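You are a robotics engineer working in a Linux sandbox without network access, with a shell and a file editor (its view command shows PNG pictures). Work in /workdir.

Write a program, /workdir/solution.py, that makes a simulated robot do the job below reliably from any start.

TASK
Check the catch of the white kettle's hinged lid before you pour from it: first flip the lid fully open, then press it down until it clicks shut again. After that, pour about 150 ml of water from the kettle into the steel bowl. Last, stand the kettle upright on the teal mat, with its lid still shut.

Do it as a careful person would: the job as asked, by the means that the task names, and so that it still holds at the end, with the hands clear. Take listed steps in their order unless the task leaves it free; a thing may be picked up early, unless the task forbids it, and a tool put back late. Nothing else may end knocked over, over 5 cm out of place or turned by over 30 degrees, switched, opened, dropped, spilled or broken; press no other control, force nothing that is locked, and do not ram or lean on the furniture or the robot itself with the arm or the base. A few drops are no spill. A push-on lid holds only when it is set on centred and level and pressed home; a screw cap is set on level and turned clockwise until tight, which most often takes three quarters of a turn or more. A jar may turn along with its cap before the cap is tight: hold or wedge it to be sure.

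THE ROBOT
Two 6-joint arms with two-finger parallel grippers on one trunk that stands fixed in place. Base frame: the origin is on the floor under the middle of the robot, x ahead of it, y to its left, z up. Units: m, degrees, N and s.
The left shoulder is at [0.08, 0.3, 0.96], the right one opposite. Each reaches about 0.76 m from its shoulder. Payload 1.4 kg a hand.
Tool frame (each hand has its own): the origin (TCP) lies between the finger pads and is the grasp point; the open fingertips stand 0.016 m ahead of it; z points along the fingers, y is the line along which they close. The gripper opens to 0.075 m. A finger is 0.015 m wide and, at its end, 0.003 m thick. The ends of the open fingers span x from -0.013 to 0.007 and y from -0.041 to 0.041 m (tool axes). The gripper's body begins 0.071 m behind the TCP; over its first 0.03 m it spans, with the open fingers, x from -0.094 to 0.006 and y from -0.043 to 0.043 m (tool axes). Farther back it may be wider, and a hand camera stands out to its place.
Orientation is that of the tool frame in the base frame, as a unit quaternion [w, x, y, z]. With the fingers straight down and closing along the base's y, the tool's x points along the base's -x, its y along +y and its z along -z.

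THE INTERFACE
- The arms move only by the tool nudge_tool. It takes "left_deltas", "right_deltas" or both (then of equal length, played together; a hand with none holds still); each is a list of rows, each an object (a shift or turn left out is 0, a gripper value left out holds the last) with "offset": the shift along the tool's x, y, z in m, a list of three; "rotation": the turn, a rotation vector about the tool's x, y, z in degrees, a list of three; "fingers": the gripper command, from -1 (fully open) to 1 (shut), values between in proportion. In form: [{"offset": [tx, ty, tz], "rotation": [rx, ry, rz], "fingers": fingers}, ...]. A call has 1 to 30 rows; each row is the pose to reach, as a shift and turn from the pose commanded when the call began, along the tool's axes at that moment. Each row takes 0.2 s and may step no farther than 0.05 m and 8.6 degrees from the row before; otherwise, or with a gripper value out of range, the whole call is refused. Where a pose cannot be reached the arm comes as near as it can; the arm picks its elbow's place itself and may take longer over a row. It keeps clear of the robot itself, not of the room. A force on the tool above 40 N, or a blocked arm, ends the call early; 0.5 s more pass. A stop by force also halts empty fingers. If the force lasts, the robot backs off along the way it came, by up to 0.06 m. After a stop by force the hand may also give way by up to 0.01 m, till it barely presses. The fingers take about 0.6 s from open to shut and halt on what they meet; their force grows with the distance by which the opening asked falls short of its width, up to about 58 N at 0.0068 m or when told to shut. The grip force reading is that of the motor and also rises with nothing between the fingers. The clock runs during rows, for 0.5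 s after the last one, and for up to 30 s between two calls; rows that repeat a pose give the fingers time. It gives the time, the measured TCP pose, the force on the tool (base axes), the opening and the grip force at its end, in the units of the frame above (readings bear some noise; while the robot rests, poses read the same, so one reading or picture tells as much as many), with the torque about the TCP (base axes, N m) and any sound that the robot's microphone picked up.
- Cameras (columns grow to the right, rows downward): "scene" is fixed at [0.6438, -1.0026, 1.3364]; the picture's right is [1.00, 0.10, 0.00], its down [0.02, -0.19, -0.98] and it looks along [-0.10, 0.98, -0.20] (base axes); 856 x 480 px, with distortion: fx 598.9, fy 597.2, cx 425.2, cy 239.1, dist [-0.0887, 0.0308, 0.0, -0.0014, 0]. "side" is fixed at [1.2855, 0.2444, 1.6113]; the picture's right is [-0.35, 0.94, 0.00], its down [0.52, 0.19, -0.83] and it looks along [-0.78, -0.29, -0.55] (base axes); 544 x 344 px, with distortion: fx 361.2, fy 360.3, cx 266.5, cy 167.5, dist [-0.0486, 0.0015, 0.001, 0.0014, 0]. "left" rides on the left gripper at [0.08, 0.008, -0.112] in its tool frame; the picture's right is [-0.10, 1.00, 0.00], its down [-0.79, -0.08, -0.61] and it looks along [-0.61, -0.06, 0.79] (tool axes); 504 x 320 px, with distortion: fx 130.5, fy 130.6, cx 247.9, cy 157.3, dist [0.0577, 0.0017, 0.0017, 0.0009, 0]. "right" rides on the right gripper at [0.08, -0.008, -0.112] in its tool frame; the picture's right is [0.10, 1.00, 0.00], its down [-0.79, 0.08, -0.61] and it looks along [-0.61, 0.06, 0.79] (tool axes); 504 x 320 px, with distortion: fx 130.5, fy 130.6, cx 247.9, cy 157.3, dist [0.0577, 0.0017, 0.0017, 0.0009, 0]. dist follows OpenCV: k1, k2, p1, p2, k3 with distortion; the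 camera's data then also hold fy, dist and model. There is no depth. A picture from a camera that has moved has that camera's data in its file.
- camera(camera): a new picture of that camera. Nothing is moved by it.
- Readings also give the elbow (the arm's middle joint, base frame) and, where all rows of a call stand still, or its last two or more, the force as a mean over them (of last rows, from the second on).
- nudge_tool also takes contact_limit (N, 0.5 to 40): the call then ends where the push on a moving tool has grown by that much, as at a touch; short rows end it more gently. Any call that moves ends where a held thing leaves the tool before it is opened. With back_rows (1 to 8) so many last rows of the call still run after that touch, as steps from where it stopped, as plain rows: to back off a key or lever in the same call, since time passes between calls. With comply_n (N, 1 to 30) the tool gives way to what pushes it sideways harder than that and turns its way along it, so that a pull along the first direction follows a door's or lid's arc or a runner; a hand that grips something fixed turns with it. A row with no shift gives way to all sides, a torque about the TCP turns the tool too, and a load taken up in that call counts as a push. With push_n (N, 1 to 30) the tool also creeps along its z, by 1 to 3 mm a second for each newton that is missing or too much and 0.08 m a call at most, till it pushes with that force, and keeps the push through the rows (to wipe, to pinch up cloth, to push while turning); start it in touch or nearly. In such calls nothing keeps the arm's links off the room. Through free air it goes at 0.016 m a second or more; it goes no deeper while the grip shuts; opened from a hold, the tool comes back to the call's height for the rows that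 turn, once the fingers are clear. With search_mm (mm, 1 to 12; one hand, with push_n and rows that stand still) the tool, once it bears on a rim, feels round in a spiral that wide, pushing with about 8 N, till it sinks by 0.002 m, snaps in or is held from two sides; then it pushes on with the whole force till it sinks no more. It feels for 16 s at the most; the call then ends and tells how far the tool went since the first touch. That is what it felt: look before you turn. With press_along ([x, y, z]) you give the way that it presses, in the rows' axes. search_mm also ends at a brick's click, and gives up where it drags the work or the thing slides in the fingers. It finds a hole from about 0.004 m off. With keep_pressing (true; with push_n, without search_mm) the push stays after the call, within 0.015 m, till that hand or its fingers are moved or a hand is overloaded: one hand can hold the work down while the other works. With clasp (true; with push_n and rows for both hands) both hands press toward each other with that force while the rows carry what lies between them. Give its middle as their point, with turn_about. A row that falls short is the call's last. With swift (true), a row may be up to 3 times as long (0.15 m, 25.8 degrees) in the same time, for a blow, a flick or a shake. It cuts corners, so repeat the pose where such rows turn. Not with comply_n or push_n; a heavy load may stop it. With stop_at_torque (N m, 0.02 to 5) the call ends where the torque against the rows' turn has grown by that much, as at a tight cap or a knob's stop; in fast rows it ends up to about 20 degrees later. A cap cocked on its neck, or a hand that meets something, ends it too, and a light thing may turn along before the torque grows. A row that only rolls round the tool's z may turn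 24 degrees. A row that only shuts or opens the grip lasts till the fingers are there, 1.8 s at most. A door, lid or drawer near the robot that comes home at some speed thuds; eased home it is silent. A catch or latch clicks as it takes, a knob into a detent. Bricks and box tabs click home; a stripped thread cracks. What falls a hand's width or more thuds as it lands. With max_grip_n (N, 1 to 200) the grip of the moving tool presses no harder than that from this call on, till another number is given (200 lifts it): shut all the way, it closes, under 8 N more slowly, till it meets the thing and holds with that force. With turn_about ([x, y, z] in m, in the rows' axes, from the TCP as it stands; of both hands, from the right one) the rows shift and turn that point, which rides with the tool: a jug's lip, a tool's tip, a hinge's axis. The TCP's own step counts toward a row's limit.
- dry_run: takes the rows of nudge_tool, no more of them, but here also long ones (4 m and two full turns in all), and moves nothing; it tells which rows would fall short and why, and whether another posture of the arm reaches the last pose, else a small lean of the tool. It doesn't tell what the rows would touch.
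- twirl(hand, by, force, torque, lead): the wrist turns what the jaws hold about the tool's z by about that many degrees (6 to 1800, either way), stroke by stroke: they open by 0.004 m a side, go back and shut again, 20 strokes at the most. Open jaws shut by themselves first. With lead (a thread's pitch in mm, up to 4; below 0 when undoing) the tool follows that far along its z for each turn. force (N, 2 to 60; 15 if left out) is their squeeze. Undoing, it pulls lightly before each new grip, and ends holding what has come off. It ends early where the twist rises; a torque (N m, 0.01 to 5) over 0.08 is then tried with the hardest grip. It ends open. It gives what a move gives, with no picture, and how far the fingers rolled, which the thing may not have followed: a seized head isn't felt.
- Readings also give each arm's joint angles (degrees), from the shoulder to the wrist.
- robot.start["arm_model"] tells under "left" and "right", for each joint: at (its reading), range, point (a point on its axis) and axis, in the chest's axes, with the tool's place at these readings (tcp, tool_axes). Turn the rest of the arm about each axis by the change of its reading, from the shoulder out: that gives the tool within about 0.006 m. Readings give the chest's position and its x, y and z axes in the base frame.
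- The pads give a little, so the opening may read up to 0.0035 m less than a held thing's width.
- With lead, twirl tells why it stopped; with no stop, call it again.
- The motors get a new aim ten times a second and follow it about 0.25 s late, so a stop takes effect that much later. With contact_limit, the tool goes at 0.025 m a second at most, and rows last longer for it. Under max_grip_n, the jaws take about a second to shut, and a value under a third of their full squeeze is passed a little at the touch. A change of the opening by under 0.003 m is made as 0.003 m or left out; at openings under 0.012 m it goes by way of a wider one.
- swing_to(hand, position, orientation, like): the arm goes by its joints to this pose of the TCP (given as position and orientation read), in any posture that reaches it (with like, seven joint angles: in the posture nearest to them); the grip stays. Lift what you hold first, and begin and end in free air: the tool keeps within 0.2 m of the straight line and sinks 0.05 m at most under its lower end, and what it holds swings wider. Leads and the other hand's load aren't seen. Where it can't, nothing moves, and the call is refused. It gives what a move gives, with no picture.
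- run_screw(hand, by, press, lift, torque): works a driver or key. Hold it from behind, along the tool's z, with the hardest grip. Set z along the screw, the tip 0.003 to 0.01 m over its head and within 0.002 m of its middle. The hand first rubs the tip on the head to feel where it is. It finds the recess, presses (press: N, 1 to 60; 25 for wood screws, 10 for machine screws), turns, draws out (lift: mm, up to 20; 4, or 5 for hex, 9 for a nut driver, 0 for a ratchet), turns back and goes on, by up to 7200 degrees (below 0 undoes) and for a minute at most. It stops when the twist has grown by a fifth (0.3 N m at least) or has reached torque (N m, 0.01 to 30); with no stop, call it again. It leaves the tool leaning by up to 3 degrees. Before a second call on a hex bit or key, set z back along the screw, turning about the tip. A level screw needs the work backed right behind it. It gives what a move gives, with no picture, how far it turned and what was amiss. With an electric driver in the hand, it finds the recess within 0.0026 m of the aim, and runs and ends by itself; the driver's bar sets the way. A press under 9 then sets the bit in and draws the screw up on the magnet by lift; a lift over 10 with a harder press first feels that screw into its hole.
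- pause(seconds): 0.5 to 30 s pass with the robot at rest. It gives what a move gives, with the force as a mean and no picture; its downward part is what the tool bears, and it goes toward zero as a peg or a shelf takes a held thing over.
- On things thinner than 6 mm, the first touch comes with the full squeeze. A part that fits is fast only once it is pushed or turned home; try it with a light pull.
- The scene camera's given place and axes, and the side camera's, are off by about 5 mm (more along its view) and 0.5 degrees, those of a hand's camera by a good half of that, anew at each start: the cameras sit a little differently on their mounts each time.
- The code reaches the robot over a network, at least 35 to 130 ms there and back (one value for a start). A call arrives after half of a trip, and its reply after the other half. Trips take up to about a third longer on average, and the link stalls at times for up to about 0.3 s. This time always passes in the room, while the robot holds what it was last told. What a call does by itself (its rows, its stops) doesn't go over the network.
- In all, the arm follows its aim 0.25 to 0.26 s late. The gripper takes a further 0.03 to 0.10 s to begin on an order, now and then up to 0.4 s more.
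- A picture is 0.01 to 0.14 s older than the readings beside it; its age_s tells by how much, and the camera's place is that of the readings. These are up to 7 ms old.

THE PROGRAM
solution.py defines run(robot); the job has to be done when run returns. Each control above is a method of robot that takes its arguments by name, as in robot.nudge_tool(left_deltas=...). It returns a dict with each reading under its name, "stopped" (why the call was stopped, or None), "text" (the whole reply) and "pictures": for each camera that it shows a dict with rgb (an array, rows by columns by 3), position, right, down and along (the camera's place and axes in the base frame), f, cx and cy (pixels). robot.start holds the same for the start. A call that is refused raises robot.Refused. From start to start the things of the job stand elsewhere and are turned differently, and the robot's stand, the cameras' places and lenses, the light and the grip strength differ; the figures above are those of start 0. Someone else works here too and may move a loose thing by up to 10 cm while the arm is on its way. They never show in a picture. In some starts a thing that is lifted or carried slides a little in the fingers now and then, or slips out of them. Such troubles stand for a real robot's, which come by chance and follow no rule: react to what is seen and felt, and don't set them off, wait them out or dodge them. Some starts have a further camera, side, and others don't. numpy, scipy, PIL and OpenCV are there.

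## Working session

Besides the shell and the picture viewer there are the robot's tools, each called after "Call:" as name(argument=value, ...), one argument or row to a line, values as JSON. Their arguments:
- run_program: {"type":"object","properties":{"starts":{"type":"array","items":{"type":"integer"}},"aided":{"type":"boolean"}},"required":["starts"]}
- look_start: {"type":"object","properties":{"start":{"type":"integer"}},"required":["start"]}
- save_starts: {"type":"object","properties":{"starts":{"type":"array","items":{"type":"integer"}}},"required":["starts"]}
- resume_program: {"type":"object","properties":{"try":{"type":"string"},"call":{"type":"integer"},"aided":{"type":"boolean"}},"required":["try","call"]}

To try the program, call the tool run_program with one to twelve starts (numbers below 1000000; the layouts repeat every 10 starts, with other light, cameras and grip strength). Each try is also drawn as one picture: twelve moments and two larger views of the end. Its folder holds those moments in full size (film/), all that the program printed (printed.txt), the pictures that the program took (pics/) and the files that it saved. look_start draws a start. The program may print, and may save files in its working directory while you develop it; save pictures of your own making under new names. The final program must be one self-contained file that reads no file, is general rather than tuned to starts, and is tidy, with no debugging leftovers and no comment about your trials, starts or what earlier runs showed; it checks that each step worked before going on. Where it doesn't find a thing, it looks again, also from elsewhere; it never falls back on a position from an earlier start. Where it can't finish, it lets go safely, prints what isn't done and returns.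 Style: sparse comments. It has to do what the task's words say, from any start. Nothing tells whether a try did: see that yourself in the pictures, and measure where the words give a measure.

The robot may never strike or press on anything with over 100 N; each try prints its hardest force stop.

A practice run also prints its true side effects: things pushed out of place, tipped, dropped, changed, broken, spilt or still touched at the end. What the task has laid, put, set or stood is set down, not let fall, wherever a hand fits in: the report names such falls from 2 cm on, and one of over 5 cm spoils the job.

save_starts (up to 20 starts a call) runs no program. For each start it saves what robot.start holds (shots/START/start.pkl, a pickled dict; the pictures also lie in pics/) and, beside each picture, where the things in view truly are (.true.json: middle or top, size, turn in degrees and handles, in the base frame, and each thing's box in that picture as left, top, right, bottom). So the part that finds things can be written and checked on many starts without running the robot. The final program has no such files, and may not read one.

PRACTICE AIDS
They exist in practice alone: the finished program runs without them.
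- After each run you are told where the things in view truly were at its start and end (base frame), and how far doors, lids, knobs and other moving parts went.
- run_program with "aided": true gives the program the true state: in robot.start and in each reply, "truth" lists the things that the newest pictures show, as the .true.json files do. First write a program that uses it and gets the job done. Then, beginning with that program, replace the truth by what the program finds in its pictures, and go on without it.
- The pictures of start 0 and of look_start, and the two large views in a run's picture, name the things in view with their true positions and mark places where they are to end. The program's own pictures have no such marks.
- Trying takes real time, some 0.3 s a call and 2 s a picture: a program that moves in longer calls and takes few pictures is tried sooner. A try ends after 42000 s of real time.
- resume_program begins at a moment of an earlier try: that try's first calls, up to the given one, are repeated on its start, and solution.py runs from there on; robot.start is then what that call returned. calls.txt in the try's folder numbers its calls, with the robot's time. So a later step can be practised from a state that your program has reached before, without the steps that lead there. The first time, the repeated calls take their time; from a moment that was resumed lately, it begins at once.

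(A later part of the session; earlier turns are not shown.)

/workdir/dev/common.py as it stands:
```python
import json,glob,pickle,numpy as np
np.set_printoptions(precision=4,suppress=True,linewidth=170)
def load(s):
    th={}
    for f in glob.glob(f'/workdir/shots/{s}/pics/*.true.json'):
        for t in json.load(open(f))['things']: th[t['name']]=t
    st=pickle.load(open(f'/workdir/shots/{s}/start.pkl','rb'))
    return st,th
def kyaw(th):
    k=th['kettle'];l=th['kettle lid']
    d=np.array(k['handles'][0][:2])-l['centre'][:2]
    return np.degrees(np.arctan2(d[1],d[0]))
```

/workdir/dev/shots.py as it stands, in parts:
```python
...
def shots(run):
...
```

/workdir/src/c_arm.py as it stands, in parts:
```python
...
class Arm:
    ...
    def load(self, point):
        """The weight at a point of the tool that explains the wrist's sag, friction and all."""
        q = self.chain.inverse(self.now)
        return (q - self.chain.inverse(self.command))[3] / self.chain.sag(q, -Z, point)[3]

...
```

```bash
cd /workdir; cat src/c_arm.py; cat src/x_wet.py src/x_log.py src/x_dry.py
```

```text
# ---- moving

class Link:
    """The robot with its newest readings, and whether a click has been heard."""

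    def __init__(self, robot):
        self.robot, self.reply, self.clicked = robot, robot.start, False

    def call(self, name, **arguments):
        try:
            self.reply = getattr(self.robot, name)(**arguments)
        except self.robot.Refused as refusal:
            raise Refusal(f"a move was refused ({refusal})") from refusal
        self.clicked |= "click" in self.reply["text"].lower()
        return self.reply

    @property
    def time(self):
        return self.reply["time_s"]

    def view(self, camera):
        return View(self.robot.camera(camera=camera)["pictures"][camera])


class Arm:
    """One arm. The goal is where the tool should read; the command leads it by the give of the soft joints."""

    def __init__(self, link, side):
        self.link, self.side = link, side
        self.chain = Chain(link.robot.start, side)
        self.command = self.goal = self.now
        self.bias, self.force, self.point = np.zeros(6), np.zeros(3), np.zeros(3)
        self.error = np.zeros(6)  # the true joint angles less their readings
        self.mount = np.eye(4), 0.5  # where the fingers appear in the tool's frame, and how well they were seen

    def read(self, name):
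        return self.link.reply[f"{self.side}_{name}"]

    @property
    def now(self):
        return pose(Rotation.from_quat(np.roll(self.read("orientation"), -1)).as_matrix(), self.read("position"))

    @property
    def opening(self):
        return self.read("finger_gap")

    @property
    def truly(self):
        return self.chain.forward(self.chain.inverse(self.now) + self.error)

    def as_read(self, T):
        return self.chain.forward(self.chain.inverse(T) - self.error)

    def calibrate(self, held, place):
        """Estimates the joints' errors from a thing in the hand that is known to stand upright at this place."""
        K = self.chain.forward(self.chain.inverse(self.now) + np.eye(7, 6, -1)) @ inv(held)
        misfit = np.column_stack([(K[:, :3, 3] - place) / [0.008, 0.008, 0.003], K[:, :2, 2] / 0.02])
        J = misfit[1:] - misfit[0]
        self.error = -np.linalg.solve(J @ J.T + np.diag(JOINT_SPREAD ** -2), J @ misfit[0])

    def raised(self, K, height):
        """This pose higher up, and drawn in so that it stays within reach."""
        return shift(K, height * Z + 0.45 * (height - LOW) * radial(heading(self.chain.base - K[..., :3, 3])))

    def reachable(self, T):
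        """This pose, turned from the present one no farther than the joints allow."""
        options = pose(blend(self.goal, T, np.linspace(1, 0, 11))[:, :3, :3], T[:3, 3])
        return options[np.argmax(np.minimum(self.chain.margin(options), 2))]

    def load(self, point):
        """The weight at a point of the tool that explains the wrist's sag, friction and all."""
        q = self.chain.inverse(self.now)
        return (q - self.chain.inverse(self.command))[3] / self.chain.sag(q, -Z, point)[3]

    def aim(self, T, force, point, extra=0):
        q = self.chain.inverse(T)
        q = q - self.chain.sag(q, force, point) + self.bias + extra
        return self.chain.forward(np.clip(q, self.chain.low + 0.3, self.chain.high - 0.3))

    def check(self, reply):
        if reply["stopped"] or "out of reach" in reply["text"]:
            self.command = self.goal = self.now
            self.bias, self.force = np.zeros(6), np.zeros(3)
            raise Trouble(f"the {self.side} arm was stopped ({reply['stopped'] or 'out of reach'})")

    def rows(self, poses, fingers=None, **options):
        for first in range(0, len(poses), 30):
            part = np.array(poses[first:first + 30])
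            rows = [{"offset": offset.tolist(), "rotation": np.degrees(rotation).tolist(), **({} if fingers is None else {"fingers": fingers})}
                    for offset, rotation in zip(apply(inv(self.command), part[:, :3, 3]), twist(self.command, part))]
            reply = self.link.call("nudge_tool", **{self.side + "_deltas": rows}, **options)
            self.command = part[-1]
            self.check(reply)

    def hop(self, T):
        reply = self.link.call("swing_to", hand=self.side, position=T[:3, 3].tolist(), like=np.insert(self.chain.inverse(T), 2, 0).tolist(),
                               orientation=np.roll(Rotation.from_matrix(T[:3, :3]).as_quat(), 1).tolist())
        self.command = T
        self.check(reply)

    def way(self, targets, by_joints=False):
        stops, t = [self.goal, *targets], np.linspace(0, 1, 21)[1:]
        if by_joints:
            q = self.chain.inverse(np.array(stops))
            return self.chain.forward(np.concatenate([a + np.outer(t, b - a) for a, b in zip(q, q[1:])]))
        return np.concatenate([blend(A, B, t) for A, B in zip(stops, stops[1:])])

    def go(self, *targets, force=None, point=None, by_joints=False, step=0.03, fingers=None):
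        """Moves through the targets while the force borne changes evenly to the one given."""
        force = self.force if force is None else force
        self.point = self.point if point is None else point
        way = self.way(targets, by_joints)
        forces = self.force + np.outer(np.linspace(0, 1, len(way) + 1)[1:], force - self.force)
        aims = np.concatenate([[self.command], self.aim(way, forces, self.point)])
        distance, angle = apart(aims[:-1], aims[1:])
        length = np.r_[0, np.cumsum(np.maximum(distance, angle / 200) / step + 1e-9)]
        at = np.interp(np.linspace(0, length[-1], int(np.ceil(length[-1])) + 1)[1:], length, np.arange(len(length)))
        k = np.minimum(at.astype(int), len(length) - 2)
        poses = blend(aims[k], aims[k + 1], at - k)
        self.goal, self.force = way[-1], force
        # Rows that end with a large lead count as blocked, so a loaded arm goes in short swings.
        if np.abs(self.chain.inverse(self.goal) - self.chain.inverse(poses[-1])).max() < 6 and step < 0.04:
            self.rows(poses, fingers)
        else:
            for T in poses:
                self.hop(T)

    def settle(self, target, tolerance=0.002, **options):
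        self.go(target, **options)
        for _ in range(4):
            distance, angle = apart(self.goal, self.now)
            if distance < tolerance and angle < 700 * tolerance:
                break
            error = self.chain.inverse(self.goal) - self.chain.inverse(self.now)
            self.bias = np.clip(self.bias + 0.8 * error, -4, 4)
            self.go(self.goal)

    def grip(self, fingers, **options):
        try:
            self.rows([self.command] * 2, fingers, **options)
        except Trouble:  # once more from where the hand has come to
            self.rows([self.command] * 2, fingers, **options)

    def relax(self):
        """Stays where the hand is and stops pushing."""
        self.bias = np.zeros(6)
        with contextlib.suppress(Trouble):
            self.go(self.now, force=np.zeros(3), step=0.039)

    def view(self):
        """A picture, its camera's place put right by how the open fingers appear."""
        view, tool = self.link.view(self.side), self.now
        if self.opening > 0.04:
            T, score = fit(view, lambda eye: finger_outline(eye, self.opening), tool, MOUNT_SPREAD, (10, 8, 6, 4, 3, 2, 2), (0.08, 0, -0.112))
            self.mount = best_of([self.mount, (inv(tool) @ T, score)])
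        view.T = tool @ inv(tool @ self.mount[0]) @ view.T
        view.hide_gripper(tool, self.opening)
        return view


HAND = np.array([(-0.005, 0, -0.005, 0.03), (-0.025, 0, -0.05, 0.045), (-0.044, 0, -0.09, 0.06), (-0.044, 0, -0.166, 0.05),
                 (0.03, 0, -0.115, 0.025), (0.075, 0, -0.115, 0.03)])
BODY = np.concatenate([np.column_stack([SHELL, np.zeros(len(SHELL))]), [(*SPOUT, 0), (0.055, -0.095, 0.02, 0.015), (0.125, 0, 0.04, 0.012)]])


def clearance(T, balls, place, radius, height):
    """The distance from balls (middle, radius) that ride on T to an upright cylinder."""
    P = apply(T, balls[:, :3]) - place
    return np.min(np.hypot(np.maximum(norm(P[..., :2], axis=-1) - radius, 0), np.maximum(P[..., 2] - height, 0)) - balls[:, 3], -1)
_add = Flow.add; JOB = []; BOBS = []
def add(self, load, tilt, side, seconds):
    _add(self, load, tilt, side, seconds); job = JOB[0]; arm = job.holder; q = arm.chain.inverse(arm.now)
    BOBS.append(dict(t=job.link.time, load=load, tilt=tilt, side=side, seconds=seconds, q=q, cmd=arm.chain.inverse(arm.command), held=job.held, joints=arm.read('joint angles'), force=arm.read('wrist_force'), moment=arm.read('moment'), error=arm.error))
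    pickle.dump(BOBS, open('bobs.pkl', 'wb'))
    say(job.link, f'   bob {side:2d} tilt {tilt:5.1f} load {load:6.2f} poured {self.poured:4.0f} freed {self.freed:4.0f} lag', f(q - BOBS[-1]['cmd'], 2), 'q', f(q, 0))
Flow.add = add
_init = Job.__init__
def init(self, robot): _init(self, robot); JOB.append(self)
Job.__init__ = init
wrapm(Job, 'dose', lambda self, r, az, wanted: print(f"DOSE {self.poured:.0f} ml, weight {self.weight:.2f}, max tilt {max(b['tilt'] for b in BOBS):.1f}, bobs {len(BOBS)}, real {time.time() - T0:.0f}"))
def disc_pose(job, arm):
    rng = np.random.default_rng(0); n = 60000
    q = np.column_stack([heading(job.bowl - arm.chain.base) + rng.uniform(-20, 20, n), rng.uniform(-10, 60, n), rng.uniform(42, 120, n), rng.uniform(-40, 80, n), 90 + rng.uniform(-25, 25, n), rng.choice([-112, 112], n)])
    T = arm.chain.forward(q); eye = apply(T, (0.08, 0, -0.112)); d = job.bowl - eye
    along = T[:, :3, :3] @ np.array([-0.61, 0, 0.79]); tip = unit(T[:, :3, 3] - eye)
    room = clearance(T, HAND, job.bowl, BOWL_RADIUS, BOWL_HEIGHT)
    ok = (room > 0.03) & (np.abs(np.sum(d * T[:, :3, 1], 1)) < 1.0 * np.sum(d * along, 1)) & (np.abs(np.sum(d * np.cross(along, T[:, :3, 1]), 1)) < 0.55 * np.sum(d * along, 1)) & (np.sum(unit(d) * tip, 1) < 0.94) & (norm(d[:, :2], axis=1) < 0.09) & (clearance(T, HAND, job.kettle[:3, 3], 0.13, 0.23) > 0.03)
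    i = np.argmin(np.where(ok, norm(d, axis=1), 9)); return T[i], norm(d[i]) if ok[i] else 9
_stand = Job.stand_on_mat
def stand_on_mat(self):
    _stand(self); arm = self.right
    T, d = disc_pose(self, arm)
    if d < 1:
        self.travel(arm, arm.as_read(T)); arm.view(); say(self.link, 'DISC', self.link.n, f(self.bowl), round(d, 2))
Job.stand_on_mat = stand_on_mat


# ======== dev only
import time, pickle, sys, traceback
np.set_printoptions(precision=4, suppress=True, linewidth=200)
T0 = time.time(); SHOTS = []; TRUTH = {}
def f(v, n=3): return np.array2string(np.asarray(v, float), precision=n, floatmode='fixed', suppress_small=True)
def tstr():
    s = ''
    if 'kettle lid' in TRUTH: s += f" lid {TRUTH['kettle lid']['now']} {TRUTH['kettle lid']['centre']}"
    if 'kettle' in TRUTH: k = TRUTH['kettle']; s += f" yaw {k['yaw']} tilt {k['tilt']} foot {k['foot_top_z'][0]}"
    return s
def say(link, *a): print(f"[{link.reply['time_s']:6.1f} {time.time()-T0:5.0f} #{getattr(link,'n',0)}]", *a, flush=True)
_call = Link.call
def call(self, name, **kw):
    r = _call(self, name, **kw); self.n = getattr(self, 'n', 0) + 1
    ex = [l for l in r['text'].split('\n') if l and not l.startswith(('left_', 'right_', 'time_s', 'chest', 'left joints', 'right joints', 'stops so far'))]
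    if ex: say(self, '>>', name, ex)
    return r
Link.call = call
def view(self, camera):
    r = self.robot.camera(camera=camera); self.n = getattr(self, 'n', 0) + 1
    TRUTH.clear(); TRUTH.update({t['name']: t for t in r.get('truth') or []}); self.last = dict(camera=camera, n=self.n, truth=r.get('truth'))
    return View(r['pictures'][camera])
Link.view = view
_near = find_near
def find_near(*a):
    r = _near(*a); BEST[0] = r[1]; return r
_fit = fit; BEST = [0]
def fit(*a, **k):
    r = _fit(*a, **k); BEST[0] = max(BEST[0], r[1] * (a[3] is not MOUNT_SPREAD)); return r
def wrapm(cls, name, after):
    old = getattr(cls, name)
    def new(self, *a, **k):
        BEST[0] = 0
        try: r = old(self, *a, **k)
        except Trouble as e:
            say(self.link, 'TROUBLE in', name, e, 'best', round(BEST[0], 2), tstr()); raise
        after(self, r, *a, **k); return r
    setattr(cls, name, new)
def keep(self, arm, K, prior, tag):
    SHOTS.append(dict(self.link.last, tool=arm.now, gap=arm.opening, K=K, prior=prior, tag=tag)); pickle.dump(SHOTS, open('shots.pkl', 'wb'))
def a_sight(self, T, arm, K, *a, **k):
    keep(self, arm, T, K, 'sight'); say(self.link, '   mount', f(arm.mount[0][:3, 3] * 1000, 1), round(arm.mount[1], 2), 'knob', f(apply(inv(arm.now) @ T, KNOB) * 1000, 1), arm.opening); rel = inv(T) @ arm.now
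    say(self.link, '  sight', arm.side[0], round(BEST[0], 2), 'K', f(T[:3, 3]), 'yaw', round(yaw_of(T)), 'up', f(T[:2, 2], 2), 'tool', f(rel[:3, 3]), tstr())
wrapm(Job, 'sight', a_sight)
def a_grip(self, r):
    arm = self.holder; K = arm.now @ inv(self.held); keep(self, arm, K, K, 'grip'); K = self.carried
    say(self.link, '  grip', arm.side[0], round(BEST[0], 2), arm.opening, 'held', f(self.held[:3, 3]), f(self.held[:3, 2], 2), 'com', f(apply(inv(self.held), [0.008, 0, 0.08]), 4), 'K', f(K[:3, 3]), 'up', f(K[:3, 2], 2), 'W', round(self.weight, 2), tstr())
wrapm(Job, 'look_at_grip', a_grip)
wrapm(Job, 'find', lambda self, r, name, *a: say(self.link, 'find', name, f(r[0]), f([x[2] for x in r[1]], 2), tstr() if name == 'kettle' else [t['centre'] for n, t in TRUTH.items() if n.endswith(name)]))
wrapm(Job, 'find_kettle', lambda self, r, *a, **k: say(self.link, '   yaw', round(yaw_of(self.kettle))))
wrapm(Job, 'plan_stroke', lambda self, r, K: say(self.link, 'stroke', r[0], round(wrap(r[1])), round(r[2]), f(r[3]), 'margin', round(self.working_margin(K))))
wrapm(Job, 'check_grip', lambda *a: None)
wrapm(Arm, 'calibrate', lambda self, *a: say(self.link, 'calibrated', f(self.error, 1)))
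wrapm(Job, 'plan_pour', lambda self, r: say(self.link, 'pour az', r))
wrapm(Job, 'plan_stand', lambda self, r, arm: say(self.link, 'stand', arm.side, round(yaw_of(r[0])), round(r[1], 1)))
def peek(self, tag):
    self.link.view('scene'); L, R = self.left, self.right
    say(self.link, tag, 'gaps', L.opening, R.opening, 'errL', f((L.now - L.goal)[:3, 3] * 1000, 0), 'errR', f((R.now - R.goal)[:3, 3] * 1000, 0), 'F', f(L.force, 0), f(R.force, 0), tstr())
wrapm(Job, 'pull_catch', lambda self, r: peek(self, 'popped'))
wrapm(Job, 'swing_lid', lambda self, r, K, knob, to: peek(self, f'swung {to} est {r:.1f}'))
wrapm(Job, 'press_lid', lambda self, r: peek(self, 'pressed'))
_over = Job.bring_over
def bring_over(self, K): _over(self, K); self.link.view('scene'); say(self.link, 'over', f(K[:3, 3]), 'carried', f(self.carried[:3, 3]), tstr())
Job.bring_over = bring_over
for _n in ('take_knob', 'take_handle', 'lift', 'set_down', 'withdraw', 'pass_to', 'bring_over', 'check_lid', 'start_over', 'put_aside', 'come_back', 'pour', 'stand_on_mat'):
    wrapm(Job, _n, lambda self, r, *a, _n=_n: say(self.link, '==', _n, 'gaps', self.left.opening, self.right.opening))
_go = Arm.go
def go(self, *t, **k):
    _go(self, *t, **k)
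    if k.get('force') is not None and len(t) == 1 and not k.get('step', 0) == 0.045:
        q = self.chain.inverse(self.now)
        say(self.link, '     go', self.side[0], 'F', round(self.force[2], 1), 'at', f(self.now[:3, 3], 4), 'err', f((self.now - self.goal)[:3, 3] * 1000, 0), 'lag', f(q - self.chain.inverse(self.command), 1), self.opening)
Arm.go = go
_run = run
def run(robot):
    import io
    real = sys.stdout; buf = open('log.txt', 'w', buffering=1); sys.stdout = buf
    try: _run(robot)
    finally:
        sys.stdout = real; buf.close()
        print(''.join(l[:110].rstrip() + '\n' for l in open('log.txt') if any(k in l for k in ('Trying', 'Not done', 'WEIGH', 'DOSE', 'DISC'))), end='')
ENTRY_TILT = SAFE_TILT = 45
def dose(self, azimuth, wanted):
    arm = self.holder; C = arm.command; r = []
    for i in range(8):
        arm.hop(shift(C, 0.007 * (-1) ** i * Z)); r.append(arm.load(arm.point))
    say(self.link, 'WEIGH', f(r, 2), round(np.mean(r[2:]), 2)); self.look_at_grip(); self.poured = 150
Job.dose = dose
```

```bash
cd /workdir; cat dev/t_dose.py; cat dev/t_bobs.py; cat src/a_geom.py
```

```text
import sys; sys.path.insert(0,'/workdir/dev')
for f in ('a_geom.py','b_see.py','c_arm.py','d_job.py'): exec(open('/workdir/src/'+f).read())
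from common import *
import time
class Fake:
    class Refused(Exception): pass
    def __init__(s,st,rng,onset,slope,k,noise): s.start=dict(st); s.t=0; s.out=0; s.__dict__.update(rng=rng,onset=onset,slope=slope,k=k,noise=noise); s.tilt=64; s.z=0; s.maxt=0; s.log=[]
    def swing_to(s,hand,position,orientation,like):
        ch=s.job.right.chain; qc=np.delete(like,2); held=s.job.held; q=qc
        side=np.sign(position[2]-s.z) ; s.z=position[2]
        for _ in range(4): q=qc+ch.sag(q,-(10.8-s.out*WATER)*Z,apply(inv(held),mass_centre(s.tilt)))
        tilt=np.degrees(np.arccos((ch.forward(q)@inv(held))[2,2]))
        for t in np.linspace(s.tilt,tilt,8):
            ex=max(s.slope*(t-s.onset)-s.out,0); s.out+=min(ex,0.1*s.k*ex*(ex/50)**0.5)
        s.tilt=tilt; s.t+=0.8; s.maxt=max(s.maxt,tilt)
        w=10.8-s.out*WATER+0.55*side+s.rng.normal()*s.noise
        for _ in range(4): q=qc+ch.sag(q,-w*Z,apply(inv(held),mass_centre(s.tilt)))
        T=ch.forward(q); s.log.append((s.t,tilt,s.out,s.job.poured))
        return {'right_position':T[:3,3],'right_orientation':np.roll(Rotation.from_matrix(T[:3,:3]).as_quat(),1),'text':'','stopped':None,'time_s':s.t}
st,th=load(2); rng=np.random.default_rng(0)
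def one(onset,slope,k,noise):
    r=Fake(st,rng,onset,slope,k,noise); j=Job(r); r.job=j
    j.bowl=np.array([.546,-.155,.9]); j.holder=j.right; j.held=handle_grasp('right')[0]; j.right.force=-11*Z
    j.check_grip=lambda:None; j.bowl_has_moved=lambda:False
    j.dose(-75,150); return r,j
if __name__=='__main__':
  t0=time.time(); r,j=one(83,17,0.4,0.25); print(np.round(r.log,1).tolist(),time.time()-t0)
  for k in (0.1,0.25,0.6,2):
    for onset,slope in ((70,20),(80,17),(88,14)):
        R=[one(onset,slope,k,0.25) for _ in range(8)]
        o=np.array([r.out for r,j in R]); e=np.array([j.poured-r.out for r,j in R])
        print(k,onset,slope,'out',o.mean().round(),o.std().round(),o.min().round(),o.max().round(),'est err',e.mean().round(),e.std().round(),'time',np.mean([r.t for r,j in R]).round(),'maxtilt',np.mean([r.maxt for r,j in R]).round())
import sys; sys.path.insert(0,'/workdir/dev')
for f in ('a_geom.py','b_see.py','c_arm.py','d_job.py'): exec(open('/workdir/src/'+f).read())
from common import *
import pickle
np.set_printoptions(precision=2,suppress=True,linewidth=220)
TRUE={100:140,119:136,120:158,121:160,124:193,125:182,126:156,127:151,128:175,129:175,142:154}
ch=Chain(load(0)[0],'right')
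def get(s,run='033'):
    B=pickle.load(open(f'/workdir/runs/{run}_start{s}/bobs.pkl','rb'))
    return {k:np.array([b[k] for b in B]) for k in B[0]}
if __name__=='__main__':
  for s in TRUE:
    D=get(s); q=D['q']; lag=q-D['cmd']; a=slice(0,10); b=slice(-10,None)
    com=lambda H,t:np.array([apply(inv(h),mass_centre(x)) for h,x in zip(H,t)])
    def loads(H,err=0): return np.array([l/ch.sag(qq+err,-Z,c) for l,qq,c in zip(lag,q,com(H,D['tilt']*0+64))])
    L1=loads(D['held']); L0=loads([D['held'][0]]*len(q)); L2=loads([D['held'][0]]*len(q),D['error'][0])
    d=lambda L:(L[a].mean(0)-L[b].mean(0))/WATER
    c=com(D['held'],D['tilt']*0+64)*1000
    print(s,'true',TRUE[s],'upd',d(L1)[3].round(),'const',d(L0)[1:].round(),'err',d(L2)[3].round(),'| W',L0[a].mean(0)[1:],'q',q[0].round(),'lever',(ch.sag(q[0],-Z,c[0]/1000)*STIFFNESS*np.pi/180*1000).round(),'dcom',(c[-1]-c[0]).round(1))
"""Checks the kettle's lid catch, pours 150 ml into the bowl and stands the kettle on the mat.

Poses are 4 x 4 matrices. The kettle's frame has its origin under the middle of the lid and x toward the handle.
"""
import contextlib
import copy

import cv2
import numpy as np
from scipy.spatial.transform import Rotation

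X, Y, Z = np.eye(3)
inv, norm = np.linalg.inv, np.linalg.norm

TABLE = 0.9
KNOB = np.array([-0.0124, 0, 0.2206])
HINGE = np.array([0.059, 0, 0.199])
SPOUT = np.array([-0.082, 0, 0.195])
BOWL_RADIUS, BOWL_HEIGHT = 0.13, 0.125
MAT_HALF, MAT_HEIGHT = 0.0925, 0.006
STIFFNESS = np.array([80, 80, 80, 10, 10, 10])  # N m per radian, shoulder to wrist
JOINT_SPREAD = np.array([1.5, 2.5, 2.5, 3, 3, 5])  # degrees by which their readings may be off
HALF_OPEN = -0.3
LOW, HIGH = 0.045, 0.165  # heights at which the kettle is carried
AMOUNT, WATER = 150, 0.00981  # ml, N per ml
ENTRY_TILT, SAFE_TILT, FULL_TILT = 55, 64, 110


class Trouble(Exception):
    pass


class Refusal(Trouble):
    pass


# ---- geometry

def unit(v):
    return np.asarray(v, float) / norm(v, axis=-1, keepdims=True)


def wrap(deg):
    return (deg + 180) % 360 - 180


def radial(deg):
    a = np.radians(deg)
    return np.stack([np.cos(a), np.sin(a), np.zeros_like(a)], -1)


def heading(v):
    return np.degrees(np.arctan2(v[..., 1], v[..., 0]))


def turn(axis, deg):
    vectors = np.multiply.outer(np.radians(deg), unit(axis))
    return Rotation.from_rotvec(vectors.reshape(-1, 3)).as_matrix().reshape(vectors.shape + (3,))


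def pose(R=np.eye(3), p=(0, 0, 0)):
    T = np.zeros(np.broadcast_shapes(np.shape(R)[:-2], np.shape(p)[:-1]) + (4, 4))
    T[..., :3, :3], T[..., :3, 3], T[..., 3, 3] = R, p, 1
    return T


def shift(T, d):
    return pose(T[..., :3, :3], T[..., :3, 3] + d)


def about(point, axis, deg):
    R = turn(axis, deg)
    return pose(R, point - R @ point)


def apply(T, p):
    return np.asarray(p, float) @ np.swapaxes(T[..., :3, :3], -1, -2) + (T[..., None, :3, 3] if np.ndim(p) > 1 else T[..., :3, 3])


def twist(A, B):
    return Rotation.from_matrix(np.swapaxes(A[..., :3, :3], -1, -2) @ B[..., :3, :3]).as_rotvec()


def apart(A, B):
    return norm(A[..., :3, 3] - B[..., :3, 3], axis=-1), np.degrees(norm(twist(A, B), axis=-1))


def blend(A, B, t):
    t = np.asarray(t, float)[..., None]
    return pose(A[..., :3, :3] @ Rotation.from_rotvec(twist(A, B) * t).as_matrix(), A[..., :3, 3] * (1 - t) + B[..., :3, 3] * t)


def standing(place, yaw):
    return pose(turn(Z, yaw), place)


def yaw_of(T):
    return heading(T[..., :3, 0])


class Chain:
    """Kinematics of one arm: yaw, three pitches, wrist yaw, roll."""

    def __init__(self, start, side):
        model, used = start["arm_model"][side], [0, 1, 3, 4, 5, 6]
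        chest = pose(np.array(start["chest axes"]).T, start["chest position"])
        self.at = np.array(model["at"])[used]
        self.low, self.high = np.array(model["range"])[used].T
        self.points = apply(chest, np.array(model["point"])[used])
        self.axes = unit(np.array(model["axis"])[used] @ chest[:3, :3].T)
        self.tool = chest @ pose(Rotation.from_matrix(np.array(model["tool_axes"]).T).as_matrix(), model["tcp"])
        P, A, self.square = self.lines(np.array([0, 0, 90, 90, 90, 0.]))
        wrist = np.array([P[5][0], P[5][1], P[4][2]])
        self.wrist = apply(inv(self.square), wrist)
        self.signs = np.sign([A[0][2], A[4][0], A[5][2]])
        self.base, self.shoulder = P[0], P[1] - P[0]
        self.upper, self.fore, self.neck = norm(P[2] - P[1]), norm(P[3] - P[2]), norm(wrist - P[3])
        self.crook = np.degrees(np.arctan2(P[3][2] - P[2][2], P[3][0] - P[2][0]))

    def lines(self, q):
        """A point and the direction of each joint's axis, and the tool's pose."""
        T, points, axes = np.eye(4), [], []
        for i, (point, axis) in enumerate(zip(self.points, self.axes)):
            T = T @ about(point, axis, q[..., i] - self.at[i])
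            points.append(apply(T, point))
            axes.append(T[..., :3, :3] @ axis)
        return points, axes, T @ self.tool

    def forward(self, q):
        return self.lines(np.asarray(q, float))[2]

    def inverse(self, T):
        w = apply(T, self.wrist) - self.base
        R = turn(Z, -heading(w)) @ T[..., :3, :3]
        pitch = np.degrees(np.arctan2(R[..., 0, 2], R[..., 2, 2])) % 360
        side = np.degrees(np.arcsin(np.clip(R[..., 1, 2], -1, 1)))
        roll = yaw_of(turn(X, -side) @ turn(Y, 180 - pitch) @ R @ self.square[:3, :3].T)
        r = norm(w[..., :2], axis=-1) - self.shoulder[0] - self.neck * np.sin(np.radians(pitch))
        h = w[..., 2] - self.shoulder[2] - self.neck * np.cos(np.radians(pitch))
        bend = np.arccos(np.clip((r * r + h * h - self.upper ** 2 - self.fore ** 2) / (2 * self.upper * self.fore), -1, 1))
        lean = np.degrees(np.arctan2(r, h) - np.arctan2(self.fore * np.sin(bend), self.upper + self.fore * np.cos(bend)))
        elbow = np.degrees(bend) + self.crook
        return np.stack([heading(w) * self.signs[0], lean, elbow, wrap(pitch - lean - elbow),
                         90 + side * self.signs[1], roll * self.signs[2]], -1)

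    def sag(self, q, force, point):
        """How far each joint gives, in degrees, under a force (base axes) at a point (tool axes)."""
        points, axes, T = self.lines(q)
        torques = [np.sum(a * np.cross(apply(T, point) - p, force), -1) for p, a in zip(points, axes)]
        return np.degrees(np.stack(torques, -1) / STIFFNESS)

    def margin(self, T, force=None, point=None):
        """Degrees left to the nearest joint limit or to a stretched elbow, also for the command that bears a force."""
        q = self.inverse(T)
        postures = np.array([q] if force is None else [q, q - self.sag(q, force, point)])
        limits = np.minimum(postures - self.low, self.high - postures).min(-1)
        return np.minimum(limits, (postures[..., 2] - self.crook - 20) / 2).min(0)
```

```bash
cd /workdir; python3 - <<'E'
import pickle,numpy as np
S=pickle.load(open('runs/033_start126/shots.pkl','rb'))
for s in S:
    if s['tag']=='grip':
        k=[t for t in s['truth'] if t['name']=='kettle']
        print(s['n'],k)
E
grep -n "bob\|grip" runs/033_start126/log.txt | cut -c1-230 | sed -n 1,90p
```

```text
46 [{'name': 'kettle', 'centre': [0.451, 0.226, 0.998], 'size': [0.219, 0.156, 0.196], 'yaw': 173.0, 'tilt': 0, 'foot_top_z': [0.9, 1.096], 'handles': [[0.358, 0.237, 1.013]]}]
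96 [{'name': 'kettle', 'centre': [0.456, 0.224, 0.998], 'size': [0.219, 0.156, 0.196], 'yaw': 172.0, 'tilt': 0, 'foot_top_z': [0.9, 1.096], 'handles': [[0.363, 0.236, 1.013]]}]
104 [{'name': 'kettle', 'centre': [0.457, 0.228, 1.04], 'size': [0.219, 0.156, 0.196], 'yaw': 173.0, 'tilt': 1, 'foot_top_z': [0.94, 1.14], 'handles': [[0.365, 0.24, 1.057]]}]
110 [{'name': 'kettle', 'centre': [0.43, 0.197, 1.151], 'size': [0.219, 0.156, 0.196], 'yaw': 173.0, 'tilt': 0, 'foot_top_z': [1.053, 1.25], 'handles': [[0.337, 0.209, 1.167]]}]
125 [{'name': 'kettle', 'centre': [0.487, -0.027, 1.202], 'size': [0.219, 0.156, 0.196], 'yaw': 83.0, 'tilt': 56, 'foot_top_z': [1.051, 1.354], 'handles': [[0.494, 0.013, 1.288]]}]
130 [{'name': 'kettle', 'centre': [0.494, -0.035, 1.152], 'size': [0.219, 0.156, 0.196], 'yaw': 86.0, 'tilt': 64, 'foot_top_z': [1.008, 1.297], 'handles': [[0.497, -0.007, 1.243]]}]
141 [{'name': 'kettle', 'centre': [0.493, -0.036, 1.153], 'size': [0.219, 0.156, 0.196], 'yaw': 86.0, 'tilt': 64, 'foot_top_z': [1.009, 1.297], 'handles': [[0.496, -0.008, 1.243]]}]
152 [{'name': 'kettle', 'centre': [0.493, -0.045, 1.158], 'size': [0.219, 0.156, 0.196], 'yaw': 84.0, 'tilt': 71, 'foot_top_z': [1.02, 1.296], 'handles': [[0.496, -0.029, 1.251]]}]
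163 [{'name': 'kettle', 'centre': [0.491, -0.062, 1.165], 'size': [0.219, 0.156, 0.196], 'yaw': 79.0, 'tilt': 81, 'foot_top_z': [1.04, 1.291], 'handles': [[0.493, -0.063, 1.26]]}]
190 [{'name': 'kettle', 'centre': [0.496, -0.04, 1.17], 'size': [0.219, 0.156, 0.196], 'yaw': 90.0, 'tilt': 65, 'foot_top_z': [1.029, 1.311], 'handles': [[0.496, -0.015, 1.262]]}]
212 [{'name': 'kettle', 'centre': [0.424, 0.189, 1.167], 'size': [0.219, 0.156, 0.196], 'yaw': -180.0, 'tilt': 4, 'foot_top_z': [1.06, 1.273], 'handles': [[0.33, 0.187, 1.179]]}]
264 [{'name': 'kettle', 'centre': [0.466, 0.221, 0.998], 'size': [0.219, 0.156, 0.196], 'yaw': -155.0, 'tilt': 0, 'foot_top_z': [0.9, 1.096], 'handles': [[0.382, 0.181, 1.013]]}]
265 [{'name': 'kettle', 'centre': [0.466, 0.221, 0.998], 'size': [0.219, 0.156, 0.196], 'yaw': -155.0, 'tilt': 0, 'foot_top_z': [0.9, 1.096], 'handles': [[0.382, 0.181, 1.013]]}]
273 [{'name': 'kettle', 'centre': [0.466, 0.222, 1.047], 'size': [0.219, 0.156, 0.196], 'yaw': -154.0, 'tilt': 2, 'foot_top_z': [0.945, 1.148], 'handles': [[0.382, 0.182, 1.064]]}]
274 [{'name': 'kettle', 'centre': [0.466, 0.222, 1.047], 'size': [0.219, 0.156, 0.196], 'yaw': -154.0, 'tilt': 2, 'foot_top_z': [0.945, 1.148], 'handles': [[0.382, 0.182, 1.064]]}]
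26:[  54.0   106 #46]   grip r 0.68 0.0209 held [ 0.123 -0.015  0.094] [-0.01 -0.96 -0.28] com [ 0.0077 -0.1161 -0.0090] K [0.482 0.246 0.920] up [-0.06 -0.08  0.99] W 11  lid -0.0 [0.479, 0.222, 1.099] yaw 173.0 tilt 0 foot 0.9
64:[  99.3   216 #96]   grip r 0.67 0.0209 held [ 0.123 -0.014  0.094] [-0.01 -0.97 -0.26] com [ 0.0070 -0.1160 -0.0093] K [0.503 0.213 0.900] up [-0.01 -0.02  1.00] W 11  lid -0.0 [0.483, 0.22, 1.099] yaw 172.0 tilt 0 foot 0.9
67:[ 105.7   230 #104]   grip r 0.6 0.0209 held [ 0.123 -0.014  0.094] [-0.01 -0.97 -0.25] com [ 0.0091 -0.1163 -0.0088] K [0.508 0.216 0.950] up [-0.01 -0.01  1.00] W 11  lid -0.0 [0.487, 0.225, 1.14] yaw 173.0 tilt 1 foot 0.94
70:[ 108.5   238 #110]   grip r 0.6 0.0209 held [ 0.124 -0.013  0.095] [-0.00 -0.97 -0.26] com [ 0.0096 -0.1168 -0.0083] K [0.480 0.186 1.061] up [-0.01 -0.02  1.00] W 11  lid -0.0 [0.458, 0.194, 1.252] yaw 173.0 tilt 0 foot 1.053
73:[ 120.1   266 #125]   grip r 0.7 0.0205 held [ 0.125 -0.012  0.097] [ 0.05 -0.98 -0.19] com [ 0.0132 -0.1177 -0.0142] K [0.500 0.009 1.122] up [-0.01 -0.83  0.56] W 11  lid -0.0 [0.491, -0.126, 1.235] yaw 83.0 tilt 56 foot 1.05
74:[ 125.2   274 #130]   grip r 0.69 0.0205 held [ 0.126 -0.011  0.097] [ 0.07 -0.98 -0.17] com [ 0.0137 -0.1176 -0.0157] K [0.511 0.013 1.084] up [-0.06 -0.89  0.45] W 11  lid -0.0 [0.493, -0.137, 1.172] yaw 86.0 tilt 64 foot 1.0
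76:[ 127.4   281 #133]    bob  1 tilt  63.6 load  10.01 poured    1 freed    1 lag [ 0.10  3.79  4.26 12.51 -0.18 -1.74] q [ 38.   7.  84.  -2. 117.  67.]
77:[ 128.3   283 #134]    bob -1 tilt  63.3 load  10.93 poured    1 freed    1 lag [ 0.14  4.70  3.09 13.54  0.01 -1.55] q [ 38.   7.  87.  -4. 117.  67.]
78:[ 129.2   284 #135]    bob  1 tilt  63.7 load   9.87 poured    1 freed    1 lag [ 0.13  3.75  4.36 12.33  0.01 -1.74] q [ 38.   7.  84.  -2. 117.  67.]
79:[ 130.1   286 #136]    bob -1 tilt  63.1 load  10.98 poured    1 freed    1 lag [ 0.15  4.72  3.12 13.59 -0.03 -1.68] q [ 38.   7.  87.  -4. 117.  67.]
80:[ 131.0   288 #137]    bob  1 tilt  63.7 load  10.08 poured    1 freed    1 lag [ 0.07  3.66  4.35 12.58 -0.14 -1.65] q [ 38.   7.  84.  -2. 117.  67.]
81:[ 131.9   290 #138]    bob -1 tilt  63.2 load  11.13 poured    1 freed    1 lag [ 0.18  4.61  3.10 13.76  0.07 -1.59] q [ 38.   7.  87.  -4. 117.  67.]
82:[ 132.8   291 #139]    bob  1 tilt  63.7 load  10.01 poured    1 freed    1 lag [ 0.21  3.62  4.32 12.50  0.09 -1.74] q [ 38.   7.  84.  -2. 117.  67.]
83:[ 133.7   295 #141]   grip r 0.67 0.0205 held [ 0.126 -0.010  0.097] [ 0.08 -0.98 -0.16] com [ 0.0138 -0.1173 -0.0163] K [0.509 0.012 1.084] up [-0.05 -0.89  0.44] W 11  lid -0.0 [0.492, -0.138, 1.173] yaw 86.0 tilt 64 foot 1.0
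85:[ 133.7   299 #143]    bob -1 tilt  63.2 load  10.94 poured    1 freed    1 lag [ 0.17  4.55  3.13 13.53  0.01 -1.73] q [ 38.   6.  87.  -4. 117.  67.]
86:[ 135.9   302 #144]    bob  1 tilt  63.7 load  10.06 poured    1 freed    1 lag [ 0.16  3.61  4.29 12.54  0.04 -1.74] q [ 38.   7.  84.  -2. 117.  67.]
87:[ 136.8   304 #145]    bob -1 tilt  63.3 load  10.95 poured    1 freed    1 lag [ 0.17  4.56  3.02 13.56  0.05 -1.73] q [ 38.   6.  87.  -4. 117.  67.]
88:[ 137.7   305 #146]    bob  1 tilt  64.9 load   9.99 poured    1 freed    2 lag [ 0.30  4.13  4.27 12.53  0.17 -1.81] q [ 38.   7.  84.  -3. 117.  68.]
89:[ 138.6   307 #147]    bob -1 tilt  65.7 load  11.23 poured    0 freed    1 lag [ 0.22  4.93  2.84 14.12  0.08 -1.92] q [ 37.   6.  88.  -5. 116.  69.]
90:[ 139.5   309 #148]    bob  1 tilt  66.9 load  10.68 poured    0 freed    0 lag [ 0.25  4.54  4.13 13.52  0.27 -2.11] q [ 37.   6.  86.  -3. 116.  70.]
91:[ 140.5   311 #149]    bob -1 tilt  68.2 load  10.91 poured    0 freed    1 lag [ 0.27  4.72  3.21 13.98  0.43 -2.52] q [ 36.   4.  90.  -6. 115.  71.]
92:[ 141.3   313 #150]    bob  1 tilt  69.6 load   9.98 poured    1 freed    3 lag [ 0.24  4.38  4.64 12.92  0.12 -2.64] q [ 36.   5.  88.  -5. 115.  72.]
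93:[ 142.2   336 #152]   grip r 0.65 0.0205 held [ 0.126 -0.008  0.097] [ 0.10 -0.98 -0.16] com [ 0.0138 -0.1175 -0.0169] K [0.507 0.012 1.100] up [-0.04 -0.95  0.32] W 11  lid -0.0 [0.492, -0.149, 1.164] yaw 84.0 tilt 71 foot 1.0
95:[ 142.2   370 #154]    bob -1 tilt  70.9 load  11.56 poured    0 freed    1 lag [ 0.16  4.84  2.57 15.00  0.05 -2.51] q [ 35.   3.  91.  -6. 114.  73.]
96:[ 144.4   545 #155]    bob  1 tilt  71.8 load  10.89 poured    0 freed    0 lag [ 0.40  4.49  4.09 14.15  0.62 -2.93] q [ 35.   3.  88.  -4. 114.  74.]
97:[ 145.3   642 #156]    bob -1 tilt  73.1 load  11.40 poured    0 freed    1 lag [ 0.25  4.88  2.67 14.96  0.43 -3.20] q [ 34.   2.  92.  -7. 113.  75.]
98:[ 146.2   732 #157]    bob  1 tilt  74.5 load  10.40 poured    0 freed    1 lag [ 0.34  4.45  4.39 13.74  0.47 -3.27] q [ 34.   2.  90.  -6. 113.  77.]
99:[ 147.1   823 #158]    bob -1 tilt  76.0 load  11.05 poured    1 freed    4 lag [ 0.45  4.74  2.99 14.72  0.69 -3.38] q [ 33.   1.  94.  -9. 112.  78.]
100:[ 148.1   911 #159]    bob  1 tilt  77.1 load  10.46 poured    1 freed    2 lag [ 0.30  4.20  4.60 13.98  0.51 -3.53] q [ 33.   1.  92.  -7. 112.  79.]
101:[ 148.9  1000 #160]    bob -1 tilt  78.5 load  11.33 poured    1 freed    2 lag [ 0.21  4.71  2.83 15.24  0.29 -3.55] q [ 32.  -0.  95.  -9. 111.  80.]
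102:[ 149.8  1090 #161]    bob  1 tilt  79.6 load  10.71 poured    0 freed    1 lag [ 0.19  4.32  4.75 14.42  0.15 -3.56] q [ 31.  -0.  94.  -8. 110.  81.]
103:[ 150.8  1193 #163]   grip r 0.61 0.0205 held [ 0.125 -0.006  0.096] [ 0.12 -0.98 -0.15] com [ 0.0134 -0.1165 -0.0177] K [0.505 0.004 1.122] up [-0.04 -0.99  0.15] W 11  lid -0.0 [0.489, -0.166, 1.154] yaw 79.0 tilt 81 foot 1.
105:[ 150.8  1229 #165]    bob -1 tilt  80.9 load  11.43 poured    0 freed    2 lag [ 0.38  4.57  3.00 15.44  0.57 -3.98] q [ 31.  -1.  97. -10. 110.  82.]
106:[ 152.9  1390 #166]    bob  1 tilt  82.2 load  10.72 poured    0 freed    1 lag [ 0.28  4.24  4.34 14.54  0.46 -4.06] q [ 30.  -1.  95.  -8. 109.  83.]
107:[ 153.8  1490 #167]    bob -1 tilt  83.3 load  11.65 poured    0 freed    1 lag [ 0.23  4.56  2.78 15.86  0.22 -4.43] q [ 30.  -2.  98. -10. 108.  84.]
108:[ 154.7  1605 #168]    bob  1 tilt  85.1 load  10.09 poured    5 freed   11 lag [ 0.27  4.22  4.69 13.84  0.23 -4.27] q [ 29.  -2.  96.  -9. 108.  86.]
109:[ 155.6  1749 #169]    bob -1 tilt  86.4 load  10.99 poured   27 freed   49 lag [ 0.24  4.57  3.08 15.13  0.25 -4.43] q [ 28.  -3.  99. -12. 107.  87.]
110:[ 156.5  1903 #170]    bob  1 tilt  87.6 load   9.97 poured   58 freed   95 lag [ 0.23  4.14  4.75 13.78  0.27 -4.64] q [ 28.  -3.  97. -10. 107.  88.]
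111:[ 157.4  2061 #171]    bob -1 tilt  89.0 load  10.83 poured   75 freed  119 lag [ 0.34  4.34  2.93 15.04  0.25 -4.56] q [ 27.  -4.  99. -12. 106.  89.]
112:[ 158.3  2217 #172]    bob  1 tilt  90.0 load  10.00 poured   79 freed  129 lag [ 0.22  3.77  4.14 13.95  0.17 -4.61] q [ 27.  -4.  96. -10. 106.  90.]
113:[ 159.2  2366 #173]    bob -1 tilt  90.8 load  10.49 poured   98 freed  146 lag [ 0.33  4.23  2.85 14.66  0.25 -4.46] q [ 26.  -5.  99. -13. 106.  91.]
114:[ 160.1  2518 #174]    bob  1 tilt  91.5 load   9.74 poured  104 freed  148 lag [ 0.17  3.51  3.97 13.67  0.02 -4.57] q [ 26.  -5.  97. -10. 105.  91.]
115:[ 160.9  2668 #175]    bob -1 tilt  92.0 load  10.32 poured  117 freed  160 lag [ 0.12  4.06  2.53 14.49 -0.14 -4.55] q [ 26.  -5.  99. -13. 105.  92.]
116:[ 161.8  2825 #176]    bob  1 tilt  92.3 load   9.30 poured  130 freed  174 lag [ 0.27  3.30  4.04 13.12  0.17 -4.80] q [ 26.  -5.  97. -11. 105.  92.]
117:[ 162.8  2976 #177]    bob -1 tilt  92.6 load  10.03 poured  145 freed  191 lag [ 0.08  3.86  2.53 14.14 -0.29 -4.56] q [ 25.  -6. 100. -13. 105.  92.]
118:[ 168.2  3452 #183]    bob -1 tilt  65.5 load   9.77 poured  141 freed  141 lag [-0.24  3.63  2.45 12.37 -0.04 -1.22] q [ 38.   6.  86.  -6. 117.  67.]
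119:[ 169.1  3494 #184]    bob  1 tilt  66.0 load   8.85 poured  141 freed  141 lag [-0.24  2.59  3.96 11.28 -0.09 -1.15] q [ 38.   6.  83.  -3. 117.  67.]
120:[ 170.0  3533 #185]    bob -1 tilt  65.6 load   9.78 poured  140 freed  140 lag [-0.21  3.69  2.44 12.38 -0.07 -1.14] q [ 38.   6.  86.  -6. 117.  67.]
121:[ 170.9  3573 #186]    bob  1 tilt  66.0 load   9.01 poured  137 freed  137 lag [-0.21  2.78  3.50 11.48 -0.02 -1.24] q [ 38.   6.  83.  -3. 117.  67.]
122:[ 171.8  3616 #187]    bob -1 tilt  65.4 load   9.86 poured  136 freed  136 lag [-0.22  3.77  2.50 12.46 -0.09 -1.18] q [ 38.   6.  86.  -6. 117.  67.]
123:[ 172.7  3661 #188]    bob  1 tilt  66.0 load   8.81 poured  137 freed  137 lag [-0.27  2.77  3.83 11.23 -0.12 -1.15] q [ 38.   6.  83.  -3. 117.  67.]
124:[ 173.6  3708 #190]   grip r 0.69 0.0205 held [ 0.126 -0.005  0.096] [ 0.13 -0.98 -0.14] com [ 0.0132 -0.1168 -0.0180] K [0.509 0.013 1.104] up [-0.04 -0.91  0.41] W 11  lid -0.0 [0.493, -0.143, 1.187] yaw 90.0 tilt 65 foot 1.
126:[ 173.6  3728 #192]    bob -1 tilt  65.5 load   9.87 poured  136 freed  136 lag [-0.19  3.76  2.38 12.46 -0.08 -1.14] q [ 38.   6.  86.  -6. 117.  67.]
127:[ 175.8  3806 #193]    bob  1 tilt  65.9 load   9.02 poured  135 freed  135 lag [-0.16  2.76  3.74 11.45  0.02 -1.20] q [ 38.   6.  83.  -3. 117.  67.]
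128:[ 176.8  3846 #194]    bob -1 tilt  65.5 load   9.60 poured  136 freed  136 lag [-0.21  3.75  2.82 12.11 -0.14 -1.14] q [ 38.   6.  87.  -6. 117.  67.]
129:[ 177.7  3888 #195]    bob  1 tilt  66.1 load   8.99 poured  136 freed  136 lag [-0.22  2.80  3.53 11.44 -0.13 -1.11] q [ 38.   6.  83.  -3. 117.  67.]
130:DOSE 136 ml, weight 9.45, max tilt 92.6, bobs 46, real 3888
137:[ 190.2  4766 #212]   grip r 0.64 0.0205 held [ 0.125 -0.003  0.096] [ 0.15 -0.98 -0.15] com [ 0.0142 -0.1161 -0.0180] K [0.474 0.182 1.075] up [-0.02 -0.04  1.00] W 9.45  lid -0.0 [0.448, 0.182, 1.268] yaw -180.0 tilt 4 foot 
153:[ 238.8  8067 #264]   grip l 0.65 0.0212 held [0.126 0.011 0.090] [ 0.04  0.97 -0.26] com [ 0.0064  0.1180 -0.0123] K [0.491 0.234 0.901] up [0.01 0.03 1.00] W 9.45  lid -0.0 [0.492, 0.233, 1.099] yaw -155.0 tilt 0 foot 0.9
156:[ 238.8  8073 #265]   grip l 0.65 0.0212 held [0.126 0.009 0.090] [ 0.05  0.96 -0.26] com [ 0.0063  0.1181 -0.0121] K [0.500 0.239 0.900] up [-0.01  0.01  1.00] W 9.45  lid -0.0 [0.492, 0.233, 1.099] yaw -155.0 tilt 0 foot 0.9
159:[ 245.6  8286 #273]   grip l 0.64 0.0212 held [0.126 0.007 0.089] [ 0.06  0.96 -0.27] com [ 0.0078  0.1176 -0.0114] K [0.501 0.240 0.954] up [0.01 0.02 1.00] W 9.45  lid -0.0 [0.494, 0.234, 1.147] yaw -154.0 tilt 2 foot 0.945
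163:[ 245.6  8293 #274]   grip l 0.63 0.0212 held [0.126 0.006 0.089] [ 0.07  0.96 -0.27] com [ 0.0078  0.1175 -0.0111] K [0.501 0.240 0.953] up [0.01 0.02 1.00] W 9.45  lid -0.0 [0.494, 0.234, 1.147] yaw -154.0 tilt 2 foot 0.945
```

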